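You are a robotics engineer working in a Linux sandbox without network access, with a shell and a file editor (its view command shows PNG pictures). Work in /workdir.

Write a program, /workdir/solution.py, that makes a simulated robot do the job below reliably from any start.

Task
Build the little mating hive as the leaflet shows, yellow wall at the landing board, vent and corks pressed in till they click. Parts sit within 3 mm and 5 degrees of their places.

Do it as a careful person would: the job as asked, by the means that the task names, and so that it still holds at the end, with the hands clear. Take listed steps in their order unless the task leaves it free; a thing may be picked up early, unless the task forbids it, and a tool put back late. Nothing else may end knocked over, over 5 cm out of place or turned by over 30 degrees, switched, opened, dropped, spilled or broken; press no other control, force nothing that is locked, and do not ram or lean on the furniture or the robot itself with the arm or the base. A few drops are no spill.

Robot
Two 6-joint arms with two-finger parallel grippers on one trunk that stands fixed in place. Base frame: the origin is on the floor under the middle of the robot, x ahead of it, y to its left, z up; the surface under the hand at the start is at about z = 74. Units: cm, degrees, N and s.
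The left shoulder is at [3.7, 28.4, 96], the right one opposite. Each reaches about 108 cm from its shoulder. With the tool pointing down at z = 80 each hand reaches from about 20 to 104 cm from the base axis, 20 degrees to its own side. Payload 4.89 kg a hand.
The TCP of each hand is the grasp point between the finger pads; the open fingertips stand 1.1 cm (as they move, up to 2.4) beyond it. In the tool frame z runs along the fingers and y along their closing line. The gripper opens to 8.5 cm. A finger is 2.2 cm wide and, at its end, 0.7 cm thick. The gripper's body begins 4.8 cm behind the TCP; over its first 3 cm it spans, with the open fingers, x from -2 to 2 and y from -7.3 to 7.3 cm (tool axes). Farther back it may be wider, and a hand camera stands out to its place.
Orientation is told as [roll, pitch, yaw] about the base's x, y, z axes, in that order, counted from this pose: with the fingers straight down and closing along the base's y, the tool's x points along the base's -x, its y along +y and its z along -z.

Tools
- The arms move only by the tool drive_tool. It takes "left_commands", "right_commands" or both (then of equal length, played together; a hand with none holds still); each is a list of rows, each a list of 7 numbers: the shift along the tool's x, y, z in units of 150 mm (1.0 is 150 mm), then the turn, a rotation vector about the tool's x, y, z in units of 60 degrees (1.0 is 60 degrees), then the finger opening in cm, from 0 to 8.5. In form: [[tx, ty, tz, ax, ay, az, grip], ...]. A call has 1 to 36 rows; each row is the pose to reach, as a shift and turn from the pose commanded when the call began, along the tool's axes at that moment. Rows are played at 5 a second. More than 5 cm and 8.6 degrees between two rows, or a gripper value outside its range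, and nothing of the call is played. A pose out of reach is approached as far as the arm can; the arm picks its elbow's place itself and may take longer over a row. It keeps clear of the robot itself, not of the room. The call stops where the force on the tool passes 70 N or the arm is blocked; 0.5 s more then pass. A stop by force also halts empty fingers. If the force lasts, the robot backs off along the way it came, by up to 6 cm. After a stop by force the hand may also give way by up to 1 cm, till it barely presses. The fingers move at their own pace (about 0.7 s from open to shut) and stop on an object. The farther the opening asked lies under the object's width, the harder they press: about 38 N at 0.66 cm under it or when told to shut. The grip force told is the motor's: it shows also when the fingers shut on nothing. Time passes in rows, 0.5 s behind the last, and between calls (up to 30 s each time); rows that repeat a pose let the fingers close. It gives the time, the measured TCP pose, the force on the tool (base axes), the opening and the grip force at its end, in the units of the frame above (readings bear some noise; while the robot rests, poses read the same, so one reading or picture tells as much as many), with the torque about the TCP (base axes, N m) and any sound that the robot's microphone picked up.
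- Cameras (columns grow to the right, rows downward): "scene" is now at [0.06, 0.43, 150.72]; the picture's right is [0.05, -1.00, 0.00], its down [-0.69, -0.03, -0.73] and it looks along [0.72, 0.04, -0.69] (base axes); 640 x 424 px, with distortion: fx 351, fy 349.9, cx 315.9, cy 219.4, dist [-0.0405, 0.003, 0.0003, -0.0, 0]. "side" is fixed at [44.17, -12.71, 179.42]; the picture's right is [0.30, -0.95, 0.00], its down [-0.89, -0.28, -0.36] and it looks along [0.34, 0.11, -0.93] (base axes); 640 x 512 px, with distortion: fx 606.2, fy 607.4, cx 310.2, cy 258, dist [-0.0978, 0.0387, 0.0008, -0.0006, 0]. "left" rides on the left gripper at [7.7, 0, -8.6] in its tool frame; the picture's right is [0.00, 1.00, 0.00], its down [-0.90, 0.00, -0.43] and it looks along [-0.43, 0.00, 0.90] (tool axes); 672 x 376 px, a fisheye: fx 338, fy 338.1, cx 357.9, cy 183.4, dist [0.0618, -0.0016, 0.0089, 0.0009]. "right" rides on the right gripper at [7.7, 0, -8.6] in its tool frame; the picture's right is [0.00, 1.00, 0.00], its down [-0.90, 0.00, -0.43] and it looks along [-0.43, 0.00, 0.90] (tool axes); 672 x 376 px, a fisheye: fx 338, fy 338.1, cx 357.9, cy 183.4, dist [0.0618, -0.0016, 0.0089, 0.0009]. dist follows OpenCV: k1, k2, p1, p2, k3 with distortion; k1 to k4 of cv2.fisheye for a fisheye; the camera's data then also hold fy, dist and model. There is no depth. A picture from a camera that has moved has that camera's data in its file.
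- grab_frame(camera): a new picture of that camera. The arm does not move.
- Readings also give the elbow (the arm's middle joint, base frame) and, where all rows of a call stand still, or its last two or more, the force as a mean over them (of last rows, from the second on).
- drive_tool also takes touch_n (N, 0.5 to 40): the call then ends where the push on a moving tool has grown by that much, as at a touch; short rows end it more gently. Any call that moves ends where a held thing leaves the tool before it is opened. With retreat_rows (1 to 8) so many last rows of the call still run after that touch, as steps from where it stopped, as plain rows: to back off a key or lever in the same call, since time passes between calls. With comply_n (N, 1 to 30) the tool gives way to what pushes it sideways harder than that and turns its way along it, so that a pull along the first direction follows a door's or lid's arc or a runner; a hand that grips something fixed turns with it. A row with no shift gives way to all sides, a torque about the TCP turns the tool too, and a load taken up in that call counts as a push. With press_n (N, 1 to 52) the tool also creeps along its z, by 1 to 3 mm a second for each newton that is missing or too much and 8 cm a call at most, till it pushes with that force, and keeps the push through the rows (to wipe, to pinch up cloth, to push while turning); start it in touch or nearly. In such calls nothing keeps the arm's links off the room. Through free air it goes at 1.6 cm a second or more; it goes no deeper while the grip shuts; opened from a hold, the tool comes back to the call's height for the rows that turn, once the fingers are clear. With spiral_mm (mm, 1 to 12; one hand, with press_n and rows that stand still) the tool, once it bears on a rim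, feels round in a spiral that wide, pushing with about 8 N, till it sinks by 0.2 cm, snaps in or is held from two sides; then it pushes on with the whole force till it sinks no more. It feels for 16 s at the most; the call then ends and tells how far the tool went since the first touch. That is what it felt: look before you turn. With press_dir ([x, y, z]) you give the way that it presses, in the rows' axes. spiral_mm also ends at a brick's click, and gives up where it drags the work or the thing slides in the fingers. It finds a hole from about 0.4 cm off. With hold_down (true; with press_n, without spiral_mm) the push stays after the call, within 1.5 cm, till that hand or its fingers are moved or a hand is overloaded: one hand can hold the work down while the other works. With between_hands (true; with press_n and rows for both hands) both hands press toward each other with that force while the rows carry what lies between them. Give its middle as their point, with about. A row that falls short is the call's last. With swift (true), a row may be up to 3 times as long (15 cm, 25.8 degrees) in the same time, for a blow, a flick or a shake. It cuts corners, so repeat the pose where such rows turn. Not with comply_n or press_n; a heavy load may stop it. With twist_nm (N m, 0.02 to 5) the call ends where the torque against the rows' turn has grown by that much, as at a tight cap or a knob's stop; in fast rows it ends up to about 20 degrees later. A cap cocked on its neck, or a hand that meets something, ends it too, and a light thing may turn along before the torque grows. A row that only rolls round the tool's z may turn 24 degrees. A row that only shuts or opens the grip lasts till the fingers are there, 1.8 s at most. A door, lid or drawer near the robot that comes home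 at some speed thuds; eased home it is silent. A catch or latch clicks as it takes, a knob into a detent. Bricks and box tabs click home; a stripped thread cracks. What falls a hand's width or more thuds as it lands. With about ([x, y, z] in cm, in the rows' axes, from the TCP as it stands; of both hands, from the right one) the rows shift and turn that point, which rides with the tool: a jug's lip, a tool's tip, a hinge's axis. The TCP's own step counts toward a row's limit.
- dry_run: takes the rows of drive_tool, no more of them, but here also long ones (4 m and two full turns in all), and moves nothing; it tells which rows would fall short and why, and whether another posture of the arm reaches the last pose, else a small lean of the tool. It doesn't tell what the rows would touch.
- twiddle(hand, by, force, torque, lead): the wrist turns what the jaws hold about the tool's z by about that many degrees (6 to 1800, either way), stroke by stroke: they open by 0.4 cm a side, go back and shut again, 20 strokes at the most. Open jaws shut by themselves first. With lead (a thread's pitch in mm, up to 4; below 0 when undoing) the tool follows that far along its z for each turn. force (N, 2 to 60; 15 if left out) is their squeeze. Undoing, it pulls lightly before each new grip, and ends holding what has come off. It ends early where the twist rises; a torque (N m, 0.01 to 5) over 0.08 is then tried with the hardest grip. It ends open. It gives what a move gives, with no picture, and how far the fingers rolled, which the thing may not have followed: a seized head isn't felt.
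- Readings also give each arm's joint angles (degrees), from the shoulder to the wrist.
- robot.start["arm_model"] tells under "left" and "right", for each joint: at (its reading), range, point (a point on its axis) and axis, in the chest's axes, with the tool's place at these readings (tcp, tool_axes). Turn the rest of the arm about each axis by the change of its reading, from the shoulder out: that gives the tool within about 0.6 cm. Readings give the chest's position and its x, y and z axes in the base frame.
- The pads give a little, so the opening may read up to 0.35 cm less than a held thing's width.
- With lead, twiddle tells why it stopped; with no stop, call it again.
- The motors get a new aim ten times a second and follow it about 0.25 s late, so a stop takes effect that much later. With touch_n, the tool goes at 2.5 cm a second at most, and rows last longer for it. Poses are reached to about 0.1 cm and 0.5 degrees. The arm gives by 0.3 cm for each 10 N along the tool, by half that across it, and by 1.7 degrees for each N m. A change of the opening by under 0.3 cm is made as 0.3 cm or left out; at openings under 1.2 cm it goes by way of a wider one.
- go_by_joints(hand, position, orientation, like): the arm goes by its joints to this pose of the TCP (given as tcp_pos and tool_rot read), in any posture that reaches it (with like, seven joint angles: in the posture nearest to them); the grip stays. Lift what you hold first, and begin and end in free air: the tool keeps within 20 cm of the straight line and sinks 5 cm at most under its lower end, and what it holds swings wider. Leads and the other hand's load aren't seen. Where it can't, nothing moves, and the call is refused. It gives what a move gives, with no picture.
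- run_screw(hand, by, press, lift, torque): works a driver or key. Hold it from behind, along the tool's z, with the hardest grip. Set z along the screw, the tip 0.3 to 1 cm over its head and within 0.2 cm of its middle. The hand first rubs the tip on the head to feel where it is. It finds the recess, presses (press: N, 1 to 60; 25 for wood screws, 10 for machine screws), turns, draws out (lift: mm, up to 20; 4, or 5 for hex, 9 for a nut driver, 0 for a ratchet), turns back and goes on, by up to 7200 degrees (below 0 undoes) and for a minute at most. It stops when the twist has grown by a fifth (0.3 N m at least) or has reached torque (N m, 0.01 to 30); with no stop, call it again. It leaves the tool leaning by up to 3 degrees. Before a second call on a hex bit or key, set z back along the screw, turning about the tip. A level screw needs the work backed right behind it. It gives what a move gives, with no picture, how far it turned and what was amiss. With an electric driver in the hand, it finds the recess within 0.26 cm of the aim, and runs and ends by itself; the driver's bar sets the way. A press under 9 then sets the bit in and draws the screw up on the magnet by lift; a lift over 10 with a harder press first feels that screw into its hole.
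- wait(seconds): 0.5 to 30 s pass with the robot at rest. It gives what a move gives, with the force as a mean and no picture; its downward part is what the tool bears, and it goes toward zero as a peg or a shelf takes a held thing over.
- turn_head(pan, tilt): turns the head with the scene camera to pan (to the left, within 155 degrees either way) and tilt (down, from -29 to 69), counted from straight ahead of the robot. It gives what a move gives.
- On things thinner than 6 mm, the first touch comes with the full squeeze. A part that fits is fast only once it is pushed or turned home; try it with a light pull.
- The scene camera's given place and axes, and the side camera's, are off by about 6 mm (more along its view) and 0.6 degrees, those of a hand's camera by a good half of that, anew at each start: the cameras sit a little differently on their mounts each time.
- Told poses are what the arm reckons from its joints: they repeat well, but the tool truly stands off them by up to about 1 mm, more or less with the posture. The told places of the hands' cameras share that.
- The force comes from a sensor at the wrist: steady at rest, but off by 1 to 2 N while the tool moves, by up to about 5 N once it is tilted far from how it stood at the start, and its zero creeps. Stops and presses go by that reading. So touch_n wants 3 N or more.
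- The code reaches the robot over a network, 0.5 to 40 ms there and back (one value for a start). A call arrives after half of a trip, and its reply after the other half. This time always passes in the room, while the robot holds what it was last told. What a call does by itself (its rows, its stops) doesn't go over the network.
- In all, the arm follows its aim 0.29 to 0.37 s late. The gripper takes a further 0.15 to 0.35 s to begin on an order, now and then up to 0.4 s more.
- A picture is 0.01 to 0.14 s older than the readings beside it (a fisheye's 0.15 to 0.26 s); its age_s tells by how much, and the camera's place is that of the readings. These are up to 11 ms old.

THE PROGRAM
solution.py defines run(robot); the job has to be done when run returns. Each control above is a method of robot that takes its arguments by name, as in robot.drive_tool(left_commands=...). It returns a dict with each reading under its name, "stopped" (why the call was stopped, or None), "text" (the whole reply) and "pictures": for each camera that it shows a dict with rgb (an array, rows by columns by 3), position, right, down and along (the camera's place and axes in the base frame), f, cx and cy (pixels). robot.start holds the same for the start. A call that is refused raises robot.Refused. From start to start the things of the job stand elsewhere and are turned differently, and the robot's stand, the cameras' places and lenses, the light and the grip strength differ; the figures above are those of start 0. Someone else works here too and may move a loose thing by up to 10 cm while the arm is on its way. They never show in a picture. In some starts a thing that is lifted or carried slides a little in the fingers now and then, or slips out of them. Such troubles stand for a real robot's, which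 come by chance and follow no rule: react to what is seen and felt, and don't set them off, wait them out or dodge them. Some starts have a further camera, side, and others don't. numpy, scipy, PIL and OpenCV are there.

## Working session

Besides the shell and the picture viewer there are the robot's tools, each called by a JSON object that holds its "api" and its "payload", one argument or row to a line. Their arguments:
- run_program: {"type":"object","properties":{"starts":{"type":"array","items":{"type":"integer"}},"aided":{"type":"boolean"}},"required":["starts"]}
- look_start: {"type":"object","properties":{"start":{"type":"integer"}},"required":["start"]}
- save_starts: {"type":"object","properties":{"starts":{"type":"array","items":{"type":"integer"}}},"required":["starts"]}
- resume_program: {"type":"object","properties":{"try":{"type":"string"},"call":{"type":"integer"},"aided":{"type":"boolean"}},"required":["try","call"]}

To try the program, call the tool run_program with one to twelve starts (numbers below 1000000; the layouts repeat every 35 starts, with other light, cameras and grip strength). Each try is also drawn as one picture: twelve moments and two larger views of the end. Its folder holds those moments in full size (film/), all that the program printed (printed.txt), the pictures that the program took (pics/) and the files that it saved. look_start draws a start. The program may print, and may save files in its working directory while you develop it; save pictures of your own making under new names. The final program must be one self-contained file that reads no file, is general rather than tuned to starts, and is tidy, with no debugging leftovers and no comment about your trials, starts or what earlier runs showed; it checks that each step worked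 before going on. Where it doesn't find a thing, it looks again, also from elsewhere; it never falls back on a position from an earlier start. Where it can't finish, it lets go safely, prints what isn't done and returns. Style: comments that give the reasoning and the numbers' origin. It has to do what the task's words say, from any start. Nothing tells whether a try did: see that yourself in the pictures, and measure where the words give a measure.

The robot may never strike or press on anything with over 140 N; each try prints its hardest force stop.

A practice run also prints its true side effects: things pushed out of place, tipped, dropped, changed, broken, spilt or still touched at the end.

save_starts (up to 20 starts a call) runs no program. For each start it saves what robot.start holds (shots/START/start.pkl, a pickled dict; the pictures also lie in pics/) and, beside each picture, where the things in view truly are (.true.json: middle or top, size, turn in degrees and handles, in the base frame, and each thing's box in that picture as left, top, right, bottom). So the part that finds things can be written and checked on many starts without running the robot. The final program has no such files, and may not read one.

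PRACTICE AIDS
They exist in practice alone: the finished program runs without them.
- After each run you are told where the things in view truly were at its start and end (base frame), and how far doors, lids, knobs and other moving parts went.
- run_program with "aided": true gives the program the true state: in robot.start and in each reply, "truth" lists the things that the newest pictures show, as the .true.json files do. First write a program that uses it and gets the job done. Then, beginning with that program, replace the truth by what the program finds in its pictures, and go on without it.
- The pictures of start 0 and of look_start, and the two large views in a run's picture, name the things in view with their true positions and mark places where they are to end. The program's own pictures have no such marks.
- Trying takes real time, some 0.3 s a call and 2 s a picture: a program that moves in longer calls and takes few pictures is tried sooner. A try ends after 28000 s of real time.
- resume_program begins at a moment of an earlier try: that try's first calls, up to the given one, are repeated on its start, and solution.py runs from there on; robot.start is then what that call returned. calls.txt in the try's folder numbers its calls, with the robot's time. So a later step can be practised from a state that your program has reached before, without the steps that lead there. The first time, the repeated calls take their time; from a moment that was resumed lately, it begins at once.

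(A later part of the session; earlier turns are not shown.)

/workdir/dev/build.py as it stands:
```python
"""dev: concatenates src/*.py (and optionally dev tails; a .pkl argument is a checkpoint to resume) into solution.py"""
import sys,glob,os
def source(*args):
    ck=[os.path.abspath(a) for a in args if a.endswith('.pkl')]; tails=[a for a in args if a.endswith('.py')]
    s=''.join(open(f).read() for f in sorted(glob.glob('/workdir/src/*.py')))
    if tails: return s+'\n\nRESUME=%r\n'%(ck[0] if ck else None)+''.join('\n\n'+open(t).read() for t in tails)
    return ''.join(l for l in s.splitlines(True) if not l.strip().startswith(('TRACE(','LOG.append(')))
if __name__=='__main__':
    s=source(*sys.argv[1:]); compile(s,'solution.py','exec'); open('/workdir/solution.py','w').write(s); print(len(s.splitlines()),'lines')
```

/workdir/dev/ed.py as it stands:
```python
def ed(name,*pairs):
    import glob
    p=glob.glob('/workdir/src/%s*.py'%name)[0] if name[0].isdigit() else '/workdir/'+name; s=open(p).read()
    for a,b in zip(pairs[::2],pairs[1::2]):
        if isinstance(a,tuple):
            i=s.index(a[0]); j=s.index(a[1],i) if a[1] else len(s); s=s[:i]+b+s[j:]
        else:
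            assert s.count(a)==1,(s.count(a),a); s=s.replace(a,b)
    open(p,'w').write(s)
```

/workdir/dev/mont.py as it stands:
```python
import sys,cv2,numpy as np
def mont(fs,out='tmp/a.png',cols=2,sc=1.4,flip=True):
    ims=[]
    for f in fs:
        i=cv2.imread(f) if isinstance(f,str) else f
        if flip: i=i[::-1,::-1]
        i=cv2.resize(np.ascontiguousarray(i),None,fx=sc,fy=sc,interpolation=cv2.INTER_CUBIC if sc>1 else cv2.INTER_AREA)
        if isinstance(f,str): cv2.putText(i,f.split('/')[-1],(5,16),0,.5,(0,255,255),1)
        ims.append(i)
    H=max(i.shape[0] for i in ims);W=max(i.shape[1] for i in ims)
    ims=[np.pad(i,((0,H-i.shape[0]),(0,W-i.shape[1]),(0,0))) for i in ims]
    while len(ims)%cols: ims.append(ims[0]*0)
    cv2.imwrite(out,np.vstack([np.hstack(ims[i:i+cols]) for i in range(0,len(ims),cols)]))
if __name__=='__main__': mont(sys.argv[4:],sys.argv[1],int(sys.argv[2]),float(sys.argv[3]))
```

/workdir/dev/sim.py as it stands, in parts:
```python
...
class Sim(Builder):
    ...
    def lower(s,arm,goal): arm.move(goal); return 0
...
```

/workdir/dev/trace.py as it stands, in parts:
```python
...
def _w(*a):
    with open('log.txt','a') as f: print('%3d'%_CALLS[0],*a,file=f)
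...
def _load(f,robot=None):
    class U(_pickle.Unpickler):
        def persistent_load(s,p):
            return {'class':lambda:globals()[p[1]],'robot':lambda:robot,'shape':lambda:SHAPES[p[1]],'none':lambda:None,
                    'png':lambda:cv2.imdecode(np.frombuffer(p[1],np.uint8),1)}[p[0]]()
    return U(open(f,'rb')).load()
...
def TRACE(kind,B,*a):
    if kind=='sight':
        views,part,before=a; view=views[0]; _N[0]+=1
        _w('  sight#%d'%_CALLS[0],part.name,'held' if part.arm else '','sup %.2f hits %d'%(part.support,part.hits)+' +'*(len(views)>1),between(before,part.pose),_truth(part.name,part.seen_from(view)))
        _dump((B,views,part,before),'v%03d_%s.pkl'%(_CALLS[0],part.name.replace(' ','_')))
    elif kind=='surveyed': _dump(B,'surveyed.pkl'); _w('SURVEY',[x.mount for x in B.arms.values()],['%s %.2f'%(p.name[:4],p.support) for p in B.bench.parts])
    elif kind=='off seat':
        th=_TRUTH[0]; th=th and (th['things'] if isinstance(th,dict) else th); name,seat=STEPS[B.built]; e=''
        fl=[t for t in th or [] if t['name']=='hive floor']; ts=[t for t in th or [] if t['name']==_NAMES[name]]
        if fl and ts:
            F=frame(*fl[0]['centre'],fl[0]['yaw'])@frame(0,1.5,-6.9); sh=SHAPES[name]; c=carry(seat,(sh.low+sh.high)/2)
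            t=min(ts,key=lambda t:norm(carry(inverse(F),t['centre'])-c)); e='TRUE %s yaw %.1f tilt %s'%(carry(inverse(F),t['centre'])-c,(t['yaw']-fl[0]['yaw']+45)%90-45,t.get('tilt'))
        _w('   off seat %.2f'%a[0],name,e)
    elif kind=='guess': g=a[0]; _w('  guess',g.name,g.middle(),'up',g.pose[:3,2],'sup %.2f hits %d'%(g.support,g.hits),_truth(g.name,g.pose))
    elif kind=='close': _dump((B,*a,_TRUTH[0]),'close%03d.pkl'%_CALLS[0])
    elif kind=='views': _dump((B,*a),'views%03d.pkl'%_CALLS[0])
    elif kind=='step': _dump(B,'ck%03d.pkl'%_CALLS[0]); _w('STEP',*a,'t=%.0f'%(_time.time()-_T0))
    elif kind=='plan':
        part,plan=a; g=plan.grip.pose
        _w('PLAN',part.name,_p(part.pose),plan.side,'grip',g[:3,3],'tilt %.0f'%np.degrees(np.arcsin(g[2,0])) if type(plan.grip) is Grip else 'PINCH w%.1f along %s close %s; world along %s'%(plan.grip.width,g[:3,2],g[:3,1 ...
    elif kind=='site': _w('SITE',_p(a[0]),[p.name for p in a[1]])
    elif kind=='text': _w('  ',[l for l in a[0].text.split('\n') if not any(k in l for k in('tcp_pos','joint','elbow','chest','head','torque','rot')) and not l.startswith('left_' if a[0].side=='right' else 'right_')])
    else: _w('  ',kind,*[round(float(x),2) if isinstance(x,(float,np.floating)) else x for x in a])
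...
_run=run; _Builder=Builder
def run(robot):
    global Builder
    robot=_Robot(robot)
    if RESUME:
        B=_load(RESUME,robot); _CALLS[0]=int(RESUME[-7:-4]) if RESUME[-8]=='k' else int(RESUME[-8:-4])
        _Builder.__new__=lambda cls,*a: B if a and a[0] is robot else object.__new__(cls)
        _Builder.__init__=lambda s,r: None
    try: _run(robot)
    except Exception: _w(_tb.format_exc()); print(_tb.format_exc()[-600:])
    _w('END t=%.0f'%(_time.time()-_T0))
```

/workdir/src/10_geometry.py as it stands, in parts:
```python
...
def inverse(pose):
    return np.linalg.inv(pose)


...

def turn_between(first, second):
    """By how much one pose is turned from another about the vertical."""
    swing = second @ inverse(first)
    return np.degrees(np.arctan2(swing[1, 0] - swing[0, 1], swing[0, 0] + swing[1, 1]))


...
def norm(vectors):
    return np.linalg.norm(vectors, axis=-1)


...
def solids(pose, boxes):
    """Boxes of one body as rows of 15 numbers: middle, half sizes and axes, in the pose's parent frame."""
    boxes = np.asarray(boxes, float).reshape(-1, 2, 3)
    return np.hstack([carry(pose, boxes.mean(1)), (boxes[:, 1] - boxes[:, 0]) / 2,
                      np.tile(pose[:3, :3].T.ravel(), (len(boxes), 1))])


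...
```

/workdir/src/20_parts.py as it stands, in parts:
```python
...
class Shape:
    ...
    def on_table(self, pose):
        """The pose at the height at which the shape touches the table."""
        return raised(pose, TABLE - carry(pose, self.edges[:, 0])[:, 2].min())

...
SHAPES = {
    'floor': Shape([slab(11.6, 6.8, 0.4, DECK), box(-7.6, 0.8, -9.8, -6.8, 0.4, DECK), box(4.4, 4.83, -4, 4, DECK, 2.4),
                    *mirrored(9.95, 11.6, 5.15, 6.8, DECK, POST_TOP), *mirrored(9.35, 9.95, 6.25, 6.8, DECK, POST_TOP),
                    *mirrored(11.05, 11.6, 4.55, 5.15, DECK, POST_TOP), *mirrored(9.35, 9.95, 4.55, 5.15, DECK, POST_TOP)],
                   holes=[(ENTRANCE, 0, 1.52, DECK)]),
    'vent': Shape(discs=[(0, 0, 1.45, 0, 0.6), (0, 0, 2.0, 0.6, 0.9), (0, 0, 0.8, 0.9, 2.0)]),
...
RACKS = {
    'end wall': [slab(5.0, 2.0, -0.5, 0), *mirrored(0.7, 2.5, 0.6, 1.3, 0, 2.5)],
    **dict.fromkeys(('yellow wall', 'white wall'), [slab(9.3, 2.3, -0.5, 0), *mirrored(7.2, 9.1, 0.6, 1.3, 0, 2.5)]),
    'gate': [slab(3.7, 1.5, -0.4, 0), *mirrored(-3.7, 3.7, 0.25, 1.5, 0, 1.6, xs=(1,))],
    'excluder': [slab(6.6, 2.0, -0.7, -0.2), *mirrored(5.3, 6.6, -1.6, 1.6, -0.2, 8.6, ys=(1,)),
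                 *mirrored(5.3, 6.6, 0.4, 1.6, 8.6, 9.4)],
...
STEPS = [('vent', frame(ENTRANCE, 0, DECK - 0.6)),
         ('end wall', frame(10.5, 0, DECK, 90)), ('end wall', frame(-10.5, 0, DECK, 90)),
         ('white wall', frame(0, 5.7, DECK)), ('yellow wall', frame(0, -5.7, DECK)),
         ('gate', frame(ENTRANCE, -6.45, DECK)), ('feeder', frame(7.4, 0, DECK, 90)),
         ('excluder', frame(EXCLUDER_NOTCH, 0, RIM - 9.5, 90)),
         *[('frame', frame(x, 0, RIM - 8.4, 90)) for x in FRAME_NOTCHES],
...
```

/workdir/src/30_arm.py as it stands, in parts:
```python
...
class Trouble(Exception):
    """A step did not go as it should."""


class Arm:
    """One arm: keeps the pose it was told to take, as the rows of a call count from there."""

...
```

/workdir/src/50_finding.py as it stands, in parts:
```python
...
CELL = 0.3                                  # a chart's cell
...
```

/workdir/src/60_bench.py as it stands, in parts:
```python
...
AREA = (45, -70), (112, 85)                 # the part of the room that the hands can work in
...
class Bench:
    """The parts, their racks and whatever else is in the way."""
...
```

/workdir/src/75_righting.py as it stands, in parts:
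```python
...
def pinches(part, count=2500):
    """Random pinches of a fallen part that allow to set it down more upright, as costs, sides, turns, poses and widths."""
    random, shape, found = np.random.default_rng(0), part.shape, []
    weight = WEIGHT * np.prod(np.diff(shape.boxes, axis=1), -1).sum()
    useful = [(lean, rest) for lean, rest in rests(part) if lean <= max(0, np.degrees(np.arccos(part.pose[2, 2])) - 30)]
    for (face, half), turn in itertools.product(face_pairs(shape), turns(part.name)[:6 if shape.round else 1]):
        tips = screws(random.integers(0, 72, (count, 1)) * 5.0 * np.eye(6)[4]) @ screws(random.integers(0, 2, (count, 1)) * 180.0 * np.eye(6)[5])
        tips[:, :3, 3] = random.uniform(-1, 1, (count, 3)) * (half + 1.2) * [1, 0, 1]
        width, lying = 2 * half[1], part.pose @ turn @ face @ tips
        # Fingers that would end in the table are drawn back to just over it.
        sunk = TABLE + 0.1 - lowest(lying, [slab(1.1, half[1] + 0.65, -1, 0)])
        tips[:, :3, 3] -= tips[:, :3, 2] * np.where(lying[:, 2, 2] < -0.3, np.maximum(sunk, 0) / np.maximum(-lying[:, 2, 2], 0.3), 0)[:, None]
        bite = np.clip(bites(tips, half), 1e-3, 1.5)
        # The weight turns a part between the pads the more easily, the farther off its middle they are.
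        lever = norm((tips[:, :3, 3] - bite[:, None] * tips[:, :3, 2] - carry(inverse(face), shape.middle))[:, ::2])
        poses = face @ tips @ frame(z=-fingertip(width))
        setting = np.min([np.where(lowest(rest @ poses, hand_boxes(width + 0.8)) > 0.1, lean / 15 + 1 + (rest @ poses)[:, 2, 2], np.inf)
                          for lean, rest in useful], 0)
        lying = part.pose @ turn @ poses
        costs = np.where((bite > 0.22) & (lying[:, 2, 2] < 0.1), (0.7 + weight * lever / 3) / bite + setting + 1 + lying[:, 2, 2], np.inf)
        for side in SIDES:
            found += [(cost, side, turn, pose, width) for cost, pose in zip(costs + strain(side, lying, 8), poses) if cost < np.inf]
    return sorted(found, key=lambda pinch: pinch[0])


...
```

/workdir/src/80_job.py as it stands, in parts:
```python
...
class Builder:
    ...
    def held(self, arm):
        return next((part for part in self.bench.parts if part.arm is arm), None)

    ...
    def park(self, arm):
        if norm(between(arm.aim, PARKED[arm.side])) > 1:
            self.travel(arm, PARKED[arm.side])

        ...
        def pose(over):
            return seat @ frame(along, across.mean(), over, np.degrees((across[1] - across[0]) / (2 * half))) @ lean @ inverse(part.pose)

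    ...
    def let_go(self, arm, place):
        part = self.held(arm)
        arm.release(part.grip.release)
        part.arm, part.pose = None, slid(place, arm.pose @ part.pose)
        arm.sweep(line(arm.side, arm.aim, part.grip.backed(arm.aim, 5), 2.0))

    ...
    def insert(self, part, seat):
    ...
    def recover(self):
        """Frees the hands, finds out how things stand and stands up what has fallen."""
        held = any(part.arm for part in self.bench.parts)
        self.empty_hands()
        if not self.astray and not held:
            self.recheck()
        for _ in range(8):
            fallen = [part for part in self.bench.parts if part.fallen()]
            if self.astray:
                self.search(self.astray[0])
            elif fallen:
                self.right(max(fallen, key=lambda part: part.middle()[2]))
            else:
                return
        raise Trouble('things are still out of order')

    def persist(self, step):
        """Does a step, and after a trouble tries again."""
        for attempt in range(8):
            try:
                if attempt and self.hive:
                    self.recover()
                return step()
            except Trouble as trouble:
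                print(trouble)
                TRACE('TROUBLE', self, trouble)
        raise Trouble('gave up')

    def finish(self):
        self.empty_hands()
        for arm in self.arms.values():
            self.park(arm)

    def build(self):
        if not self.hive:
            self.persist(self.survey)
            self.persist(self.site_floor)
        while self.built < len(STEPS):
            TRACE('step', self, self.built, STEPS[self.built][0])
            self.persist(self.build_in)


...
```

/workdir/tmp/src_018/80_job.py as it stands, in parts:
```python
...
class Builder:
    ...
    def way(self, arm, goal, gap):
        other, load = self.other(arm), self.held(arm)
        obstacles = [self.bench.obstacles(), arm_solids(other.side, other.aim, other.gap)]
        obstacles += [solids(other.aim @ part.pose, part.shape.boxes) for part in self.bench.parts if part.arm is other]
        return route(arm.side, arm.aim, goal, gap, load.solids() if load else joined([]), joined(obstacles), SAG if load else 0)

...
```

```bash
cd /workdir && cat dev/evalright.py dev/sim.py dev/lib.py; sed -n 1,40p dev/evalfind.py; cat dev/evalsurvey.py
```

```text
"""Finder + righting planner on saved search views: evalright.py run:NNN ..."""
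from evalfind import *
import os
for spec in sys.argv[1:]:
    B,views,part,th=load(spec); t=time.time(); c=part.pose[:2,3]; f='tmp/found_%s.npy'%spec.replace(':','_')
    if not os.path.exists(f):
        G=B.bench.guesses(part,views,(c-22,c+22),[part.home]); np.save(f,G[0].pose)
        for p in distinct(G,1)[:3]: print('    sup %.2f hits %3d merit %.1f'%(p.support,p.hits,p.merit()),p.middle(),'tilt %.0f'%tilt(p.pose))
    part.pose=np.load(f); B.bench.parts.append(part)
    print(spec,part.name,part.middle(),'tilt %.0f'%tilt(part.pose),'t %.0f'%(time.time()-t),[(x['centre'],x['tilt']) for x in th or [] if x['name']==lib._NAMES[part.name] and x['tilt']]); t=time.time()
    if not part.fallen(): continue
    plan=righting(B.bench,part)
    if plan:
        g=plan.grip; L=part.pose@plan.turn@g.pose; pl=next(stands(B.bench,part,spare_places(B.bench,part),plan.side,g))
        print('   PINCH',plan.side,'cost %.1f w %.1f open %.1f'%(plan.cost,g.width,g.opening),'tip',(g.pose@frame(z=fingertip(g.width)))[:3,3],'along',g.pose[:3,2],'world',L[:3,2],'set at',pl[:3,3],'tilt %.0f'%tilt(pl),(pl@g.pose)[:3,2],'t %.0f'%(time.time()-t))
    else:
        t1=time.time()-t; d=dragging(B.bench,part); print('   DRAG',d and (d[0],d[1],d[2][0][:3,3],d[2][-1][:3,3],len(d[2])),'t %.0f %.0f'%(t1,time.time()-t))
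"""dev: planning-only simulation (perfect perception), python dev/sim.py LAYOUT|ckfile [seed]"""
from lib import *
import lib
class SimArm(Arm):
    def __init__(s,side,B):
        s.side,s.B=side,B; s.holding=0.; s.heard=set(); s.aim=s.pose=tool(55,25 if side=='left' else -25,108); s.opening=s.gap=8.5; s.stopped=s.force=None
    def play(s,poses,opening=None,**o):
        if opening is not None: s.opening=s.gap=opening
        for p in poses:
            d=between(s.aim,p); assert norm(d[:3])<5 and norm(d[3:])<8.6,d
            if spare_reach(s.side,p)<-.45: s.B.notes.append('REACH %.1f'%spare_reach(s.side,p))
            s.aim=s.pose=p
        if 'press_n' in o: s.heard.add('snap')
        return True
    def grasp(s,w): s.holding=s.gap=w; return True
class Sim(Builder):
    def __init__(s,bench):
        s.bench=bench; s.arms={k:SimArm(k,s) for k in SIDES}; s.hive=bench.named('floor')[0]; s.built=0; s.astray=[]; s.notes=[]
    def look(s,arm): return None
    def look_at_hive(s,arms,covered):
        if len(arms)<2: s.notes.append('NOWATCH%d'%s.built)
        return []
    def confirm(s,*a): pass
    def check_hold(s,*a): pass
    def recheck(s): raise SystemError
    def seat_pose(s,v,n,seat): return s.hive.pose@seat
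    def lower(s,arm,goal): arm.move(goal); return 0
    def feel_in(s,arm,seat,e,drop=0,lean=None): arm.move(raised(seat,drop)@inverse(s.held(arm).pose)); return True
    def take(s,part,plan):
        g=plan.grip.pose; t=np.degrees(np.arccos(-g[2,2]))
        if s.built>=len(STEPS) or STEPS[s.built][0]!=part.name or t>20 or plan.drop or plan.cost>3: s.notes.append('%s:%s%.0f%s/%.1f'%(part.name[:5],plan.side[0],t,' d%.1f'%plan.drop if plan.drop else '',plan.cost))
        return Builder.take(s,part,plan)
def bench(a,seed):
    B=bench_for(int(a)) if a.isdigit() else lib._load(a).bench
    if seed:
        rng=np.random.default_rng(seed); L=B.named('floor','cork','vent','feeder','crown board','roof')
        while 1:
            p=L[rng.integers(len(L))]; d=rng.normal(size=2); d*=rng.uniform(4,10)/norm(d); T=shifted(p.pose,[*d,0])@frame(yaw=rng.uniform(-10,10))
            if clearance(solids(T,p.shape.boxes),joined([B.standing([p]),B.foreign]))>1 and B.room(carry(T,p.shape.edges[:,0])).min()>.5 and T[0,3]<98: p.pose=p.home=T; print('moved',p.name,T[:2,3],end=' '); break
    return B
if __name__=='__main__':
  seed=int(sys.argv[1])
  for a in sys.argv[2:]:
    S=Sim(bench(a,seed and seed+int(a))); t=time.time()
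    try:
        S.site_floor(); t1=time.time()-t; S.notes.append('site '+lib._p(S.hive.pose)+' %.0fs'%t1)
        while S.built<len(STEPS): S.build_in()
        S.finish(); r='ok'
    except Trouble as e: r='FAIL '+str(e)
    print(a,r,'%.0fs'%(time.time()-t),*S.notes,flush=True)
import sys,glob,json,pickle,time
sys.path.insert(0,'/workdir/dev')
for _f in sorted(glob.glob('/workdir/src/*.py')): exec(compile(open(_f).read(),_f,'exec'),globals())
from mont import mont
np.set_printoptions(suppress=True,linewidth=200,precision=2)
class FakeArm:
    def __init__(s,side): s.side=side; s.mount=np.zeros(6)
def survey_views(run):
    log=pickle.load(open(f'/workdir/runs/{run}/log.pkl','rb')); fs=sorted(glob.glob(f'/workdir/runs/{run}/pics/*.png')); fs=[f for f in fs if '/000_' not in f]
    arms={s:FakeArm(s) for s in('left','right')}; V=[]
    for (side,p,pose,gap,truth),f in zip(log,fs):
        a=arms[side]; a.pose=pose; a.gap=gap; p['rgb']=cv2.imread(f)[:,:,::-1].copy(); V.append(View(a,p))
    return V,arms
NAMES={'hive floor':('floor',0),'yellow front wall':('yellow wall',0),'white long wall':('white wall',0),'end wall':('end wall',90),'comb frame':('frame',90),'queen excluder':('excluder',90),'feeder tub':('feeder',90),'entrance gate':('gate',0),'crown board':('crown board',0),'hive roof':('roof',0),'vent insert':('vent',0),'cork stopper':('cork',0)}
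def truth_parts(things):
    o=[]
    for t in things:
        n,dy=NAMES[t['name']]; T=frame(t['centre'][0],t['centre'][1],t['foot_top_z'][0],t['yaw']+dy)
        if n=='floor': T=T@frame(0,1.5,0)
        if n=='yellow wall': T=T@frame(0,.4,0)
        o.append(Part(n,T))
    return o
LAY=pickle.load(open('/workdir/tmp/lay.pkl','rb'))
def overlay(view,parts,z=2,scenery=None,extra=(),crop=False,col=(0,0,255)):
    im=cv2.resize(view.picture['rgb'][:,:,::-1],None,fx=z,fy=z,interpolation=cv2.INTER_CUBIC); U=[]
    for p in parts:
        e,w=visible_edges(view,p,scenery(view,p) if scenery else view.hands)
        for u in view.project(carry(p.seen_from(view),e[:,0])) if len(e) else []:
            cv2.circle(im,tuple(np.round(((u+.5)*z-.5)*8).astype(int)),6,col,-1,cv2.LINE_AA,3); U.append(u)
    for T,bx in extra:
        for u in view.project(carry(T,Shape(bx).edges[:,0])): cv2.circle(im,tuple(np.round(((u+.5)*z-.5)*8).astype(int).clip(-99999,99999)),5,(0,255,0),-1,cv2.LINE_AA,3)
    if crop and U:
        U=np.array(U); a=np.maximum((U.min(0)-15)*z,0).astype(int); b=((U.max(0)+15)*z).astype(int); im=im[a[1]:b[1],a[0]:b[0]]
    return im
LOG=[]
def bench_for(s):
    import os
    for f in sorted(glob.glob(f'/workdir/runs/*_start{s}/surveyed.pkl'))[-1:]: return _load(f).bench
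    if os.path.exists(f'/workdir/tmp/bench{s}.pkl'):
        B=pickle.load(open(f'/workdir/tmp/bench{s}.pkl','rb'))
        for p in B.parts: p.home,p.grip,p.clicked=p.pose,None,False
        return B
    B=Bench(); B.parts=truth_parts(LAY[s]); g=B.named('gate')[0].pose[:2,3]-[65.2,-9]
    for p in B.parts:
        if p.name in RACKS: B.racks[p]=solids(p.pose,RACKS[p.name])
    c=np.stack(np.meshgrid(*(np.arange(a,b,CELL) for a,b in zip(*AREA))),-1)
    B.margins=np.clip(np.minimum(c[...,0]-56.9-g[0],54+g[1]-c[...,1]),0,None)
    B.foreign=solids(np.eye(4),[box(100+g[0],112,-1+g[1],35+g[1],74,102),box(99+g[0],112,-70+g[1],-35+g[1],74,102)])
    rng=np.random.default_rng(s)
    while 1:
        p=Part('cork',frame(rng.uniform(61,72)+g[0],rng.uniform(-20,35)+g[1],74))
        if clearance(p.solids(),B.standing(),5)>4: B.parts.append(p); return B
_t=open('/workdir/dev/trace.py').read(); exec(_t[:_t.index('_run=run')],globals())
def TRACE(*a): pass
def fixview(view,B=None):
    view.image=cv2.GaussianBlur(view.picture['rgb'].astype(np.float32),(0,0),0.6)
    if not hasattr(view,'tools'): view.tools={view.arm:view.tool}; view.hands=solids(view.tool,hand_boxes(view.gap)[:-1]); view.mount=np.zeros(6)
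    view.tool=view.tools[view.arm]; return view
def loadv(f,many=False):
    B,views,part,before=_load(f); views=[fixview(v) for v in (views if isinstance(views,list) else [views])]
    return B,views if many else views[0],part,before
def run_views(run,first=0,last=9999,gap=8.53):
    """Views from a run's pics folder (tool pose from the camera's told pose)."""
    import re
    s=int(run.split('start')[-1]); arms={k:FakeArm(k) for k in SIDES}; nom={}; V=[]
    def pic(f):
        p=json.load(open(f)); p['rgb']=cv2.imread(f[:-4]+'png')[:,:,::-1].copy(); return p
    ck=sorted(glob.glob(f'/workdir/runs/{run}/ck*.pkl'))
    for k,a in arms.items():
        a.pose,a.gap=np.eye(4),gap; t=View(a,pic(f'/workdir/runs/{run}/pics/000_{k}.json'),[a]).told
        st=pickle.load(open(f'/workdir/shots/{s}/start.pkl','rb')); r=st[k+'_tool_rot']
        nom[k]=inverse(frame(*st[k+'_tcp_pos'],r[2],r[1],r[0])@DOWN)@t
    for f in sorted(glob.glob(f'/workdir/runs/{run}/pics/*.json')):
        n,k=re.search(r'(\d+)_(\w+)\.json',f).groups()
        if int(n)>max(first,0) and int(n)<=last and k in arms:
            a=arms[k]; a.pose=View(a,pic(f),[a]).told@inverse(nom[k]); v=View(a,pic(f),[a]); v.tool=a.pose; v.n=int(n); V.append(v)
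    return V,arms
"""Runs Bench.guesses on saved search views: evalfind.py run:NNN ..."""
from lib import *
import lib,re
def renew(B,part=None):
    for p in [*B.bench.parts,*([part] if part else [])]:
        if p.name!='floor': p.shape=SHAPES[p.name]
        else: p.shape.middle,p.shape.radius=SHAPES['floor'].middle,SHAPES['floor'].radius
    if not hasattr(B.bench,'front'): B.bench.front=AREA[0][0]+CELL*np.median((B.bench.margins>0)[(B.bench.margins>0).any(1)].argmax(1))-.6; B.bench.racks={p:solids(p.home,RACKS[p.name]) for p in B.bench.racks}
def load(spec):
    run,n=spec.split(':')[:2]; D=lib._load(f'runs/{run}/views{int(n):03d}.pkl'); B,views,part=D[:3]
    views=[fixview(v) for v in views]; renew(B,part)
    return B,views,part,(D[3] if len(D)>3 else None)
def tilt(T): return np.degrees(np.arccos(np.clip(T[2,2],-1,1)))
if __name__=='__main__':
  ims=[]
  for spec in sys.argv[1:]:
    B,views,part,th=load(spec); t=time.time(); c=part.pose[:2,3]
    G=B.bench.guesses(part,views,(c-22,c+22),[part.home])
    print(spec,part.name,len(views),'t %.0f'%(time.time()-t),[(x['centre'],x['tilt']) for x in th or [] if x['name']==lib._NAMES[part.name]])
    for p in G[:4]: print('    sup %.2f hits %3d merit %.1f'%(p.support,p.hits,p.merit()),p.middle(),'tilt %.0f'%tilt(p.pose))
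    ims.append(np.hstack([cv2.resize(overlay(v,G[:1],z=3,scenery=B.bench.scenery,crop=True),(300,240)) for v in (views*4)[:4]]))
  cv2.imwrite('tmp/g1.png',np.vstack(ims))
import sys,re,os; sys.path.insert(0,'dev')
from lib import *
import lib
def one(run):
    s=int(run.split('start')[-1]); t=time.time(); LOG.clear()
    V,arms=run_views(run,0,26); V=V[:8]; B=Bench(); fingers=[]
    for a in arms.values():
        own=[v for v in V if v.arm is a]; a.cast=find_cast(own); fingers.append(find_mount(a,own))
    B.take_stock(V,fingers); T=truth_parts(LAY[s%35]); o=[]
    for p in B.parts:
        q=min((q for q in T if q.name==p.name),key=lambda q:norm(q.pose[:2,3]-p.pose[:2,3])); e=norm(q.pose[:2,3]-p.pose[:2,3])
        a=0 if p.shape.round else min(abs(wrap(heading(p.pose@t)-heading(q.pose))) for t in turns(p.name))
        if e>.3 or a>1.5 or p.support<.55: o.append('%s e%.2f a%.1f s%.2f'%(p.name,e,a,p.support))
    pickle.dump(' '.join(LOG),open(f'tmp/survlog_{s}.pkl','wb'))
    return '%s %.0fs missing %s pads %s foreign %d | %s'%(run,time.time()-t,B.missing(),np.array([f.support for f in fingers]),len(B.foreign),'; '.join(o))
if __name__=='__main__':
    from multiprocessing import Pool
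    for r in Pool(2).imap(one,sys.argv[1:]): print(r,flush=True)
```

```bash
cd /workdir && cp -r src tmp/src_019pre && cat > tmp/e1.py <<'E'
import sys; sys.path.insert(0,'dev')
from ed import ed
ed('75','np.degrees(np.arccos(part.pose[2,2]))' if False else 'np.degrees(np.arccos(part.pose[2, 2]))','lean_of(part.pose)')
ed('10','def turn_between(','''def lean_of(pose):
    return np.degrees(np.arctan2(norm(pose[:2, 2]), pose[2, 2]))


def turn_between(''')
ed('dev/lib.py',"return _load(f).bench\n","return renewb(_load(f).bench)\n","def bench_for(s):",'''def renewb(b):
    for p in b.parts:
        if p.name!='floor': p.shape=SHAPES[p.name]
        else: p.shape.middle,p.shape.radius=SHAPES['floor'].middle,SHAPES['floor'].radius
    if not hasattr(b,'front'): b.front=AREA[0][0]+CELL*np.median((b.margins>0)[(b.margins>0).any(1)].argmax(1))-.6; b.racks={p:solids(p.home,RACKS[p.name]) for p in b.racks}
    return b
def bench_for(s):''',"        return B\n    B=Bench()","        return renewb(B)\n    B=Bench()","B.parts.append(p); return B","B.parts.append(p); B.front=56.9+g[0]; return B")
E
./py tmp/e1.py && cat py && (timeout 500 ./py dev/sim.py 0 4 10 16 > tmp/sim_a.txt 2>&1 & timeout 500 ./py dev/evalsurvey.py 017_start16 018_start26 > tmp/es.txt 2>&1; wait; cat tmp/sim_a.txt tmp/es.txt)
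```

```text
#!/bin/bash
cd /workdir; PYTHONPATH=/workdir/dev:$PYTHONPATH PYTHONDONTWRITEBYTECODE=1 OMP_NUM_THREADS=1 OPENBLAS_NUM_THREADS=1 exec python3 "$@"
4 ok 22s floor:l0/0.1 site (66.00 -26.50 74.00 y-90.0) 12s gate:r17 d2.3/0.7 exclu:r0 d0.5/0.5 frame:r0 d0.5/0.9 frame:r0 d0.5/0.7 frame:r0 d0.5/0.7 frame:r0 d0.5/0.4
10 ok 18s floor:l15/0.6 site (71.00 -35.50 74.00 y-90.0) 9s gate:r17 d2.3/0.7 exclu:r0 d0.5/0.5 frame:r15 d0.5/1.3 frame:r15 d0.5/1.1 frame:r0 d0.5/1.1 frame:r0 d0.5/0.8 crown:l45/6.9 roof:l45/5.8
16 ok 11s feede:r0/0.0 floor:l0/0.4 site (71.00 -31.00 74.00 y-90.0) 5s gate:r17 d2.3/0.7 exclu:r0 d0.5/0.5 frame:r15 d0.5/1.3 frame:r15 d0.5/1.2 frame:r15 d0.5/1.1 frame:r15 d0.5/0.9 crown:l30/3.3 cork:r30/2.7 roof:l30/3.2
017_start16 38s missing [] pads [0.56 0.56] foreign 22 | cork e6.63 a0.0 s0.68
018_start26 39s missing [] pads [0.54 0.58] foreign 26 | cork e4.90 a0.0 s0.67
```

```bash
cd /workdir && cat > tmp/e1.py <<'E'
import sys; sys.path.insert(0,'dev')
from ed import ed
ed('80',('    def persist(self, step):','    def build(self):'),'''    def persist(self, step, attempts=8):
        """Does a step, and after a trouble tries again."""
        for attempt in range(attempts):
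            try:
                if attempt and self.hive:
                    self.recover()
                return step()
            except FAULTS as trouble:
                print(trouble)
                TRACE('TROUBLE', self, trouble)
        raise Trouble('gave up')

    def clear_off(self, arm):
        """Leaves a hand empty and out of the way.  What it still holds is lowered till it touches, and let go there."""
        if (part := self.held(arm)) and arm.holding:
            self.lower(arm, part.shape.on_table(arm.aim @ part.pose) @ inverse(part.pose))
            self.let_go(arm, arm.pose @ part.pose)
        self.park(arm)

''',('def run(robot):',''),'''def run(robot):
    builder = Builder(robot)
    for task in (builder.build, builder.empty_hands, *(functools.partial(builder.clear_off, arm) for arm in builder.arms.values())):
        try:
            task()
        except FAULTS as trouble:
            print(trouble)
    if builder.built < len(STEPS):
        print('Not built in:', ', '.join(name for name, _ in STEPS[builder.built:]))
''',"def persist(self, step, attempts=8):","def persist(self, step):","range(attempts)","range(8)")
ed('30','''    """A step did not go as it should."""
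''','''    """A step did not go as it should."""


FAULTS = Trouble, LookupError, ValueError, cv2.error        # a picture that shows nothing to fit is a trouble, too
''')
ed('dev/sim.py',"S.finish(); r='ok'","[S.clear_off(a) for a in S.arms.values()]; r='ok'")
ed('dev/trace.py',"    elif kind=='text':","    elif kind=='TROUBLE' and not isinstance(a[0],Trouble): _w('TROUBLE',_tb.format_exc())\n    elif kind=='text':")
E
./py tmp/e1.py && ./py dev/build.py dev/trace.py
```

```text
2312 lines
```

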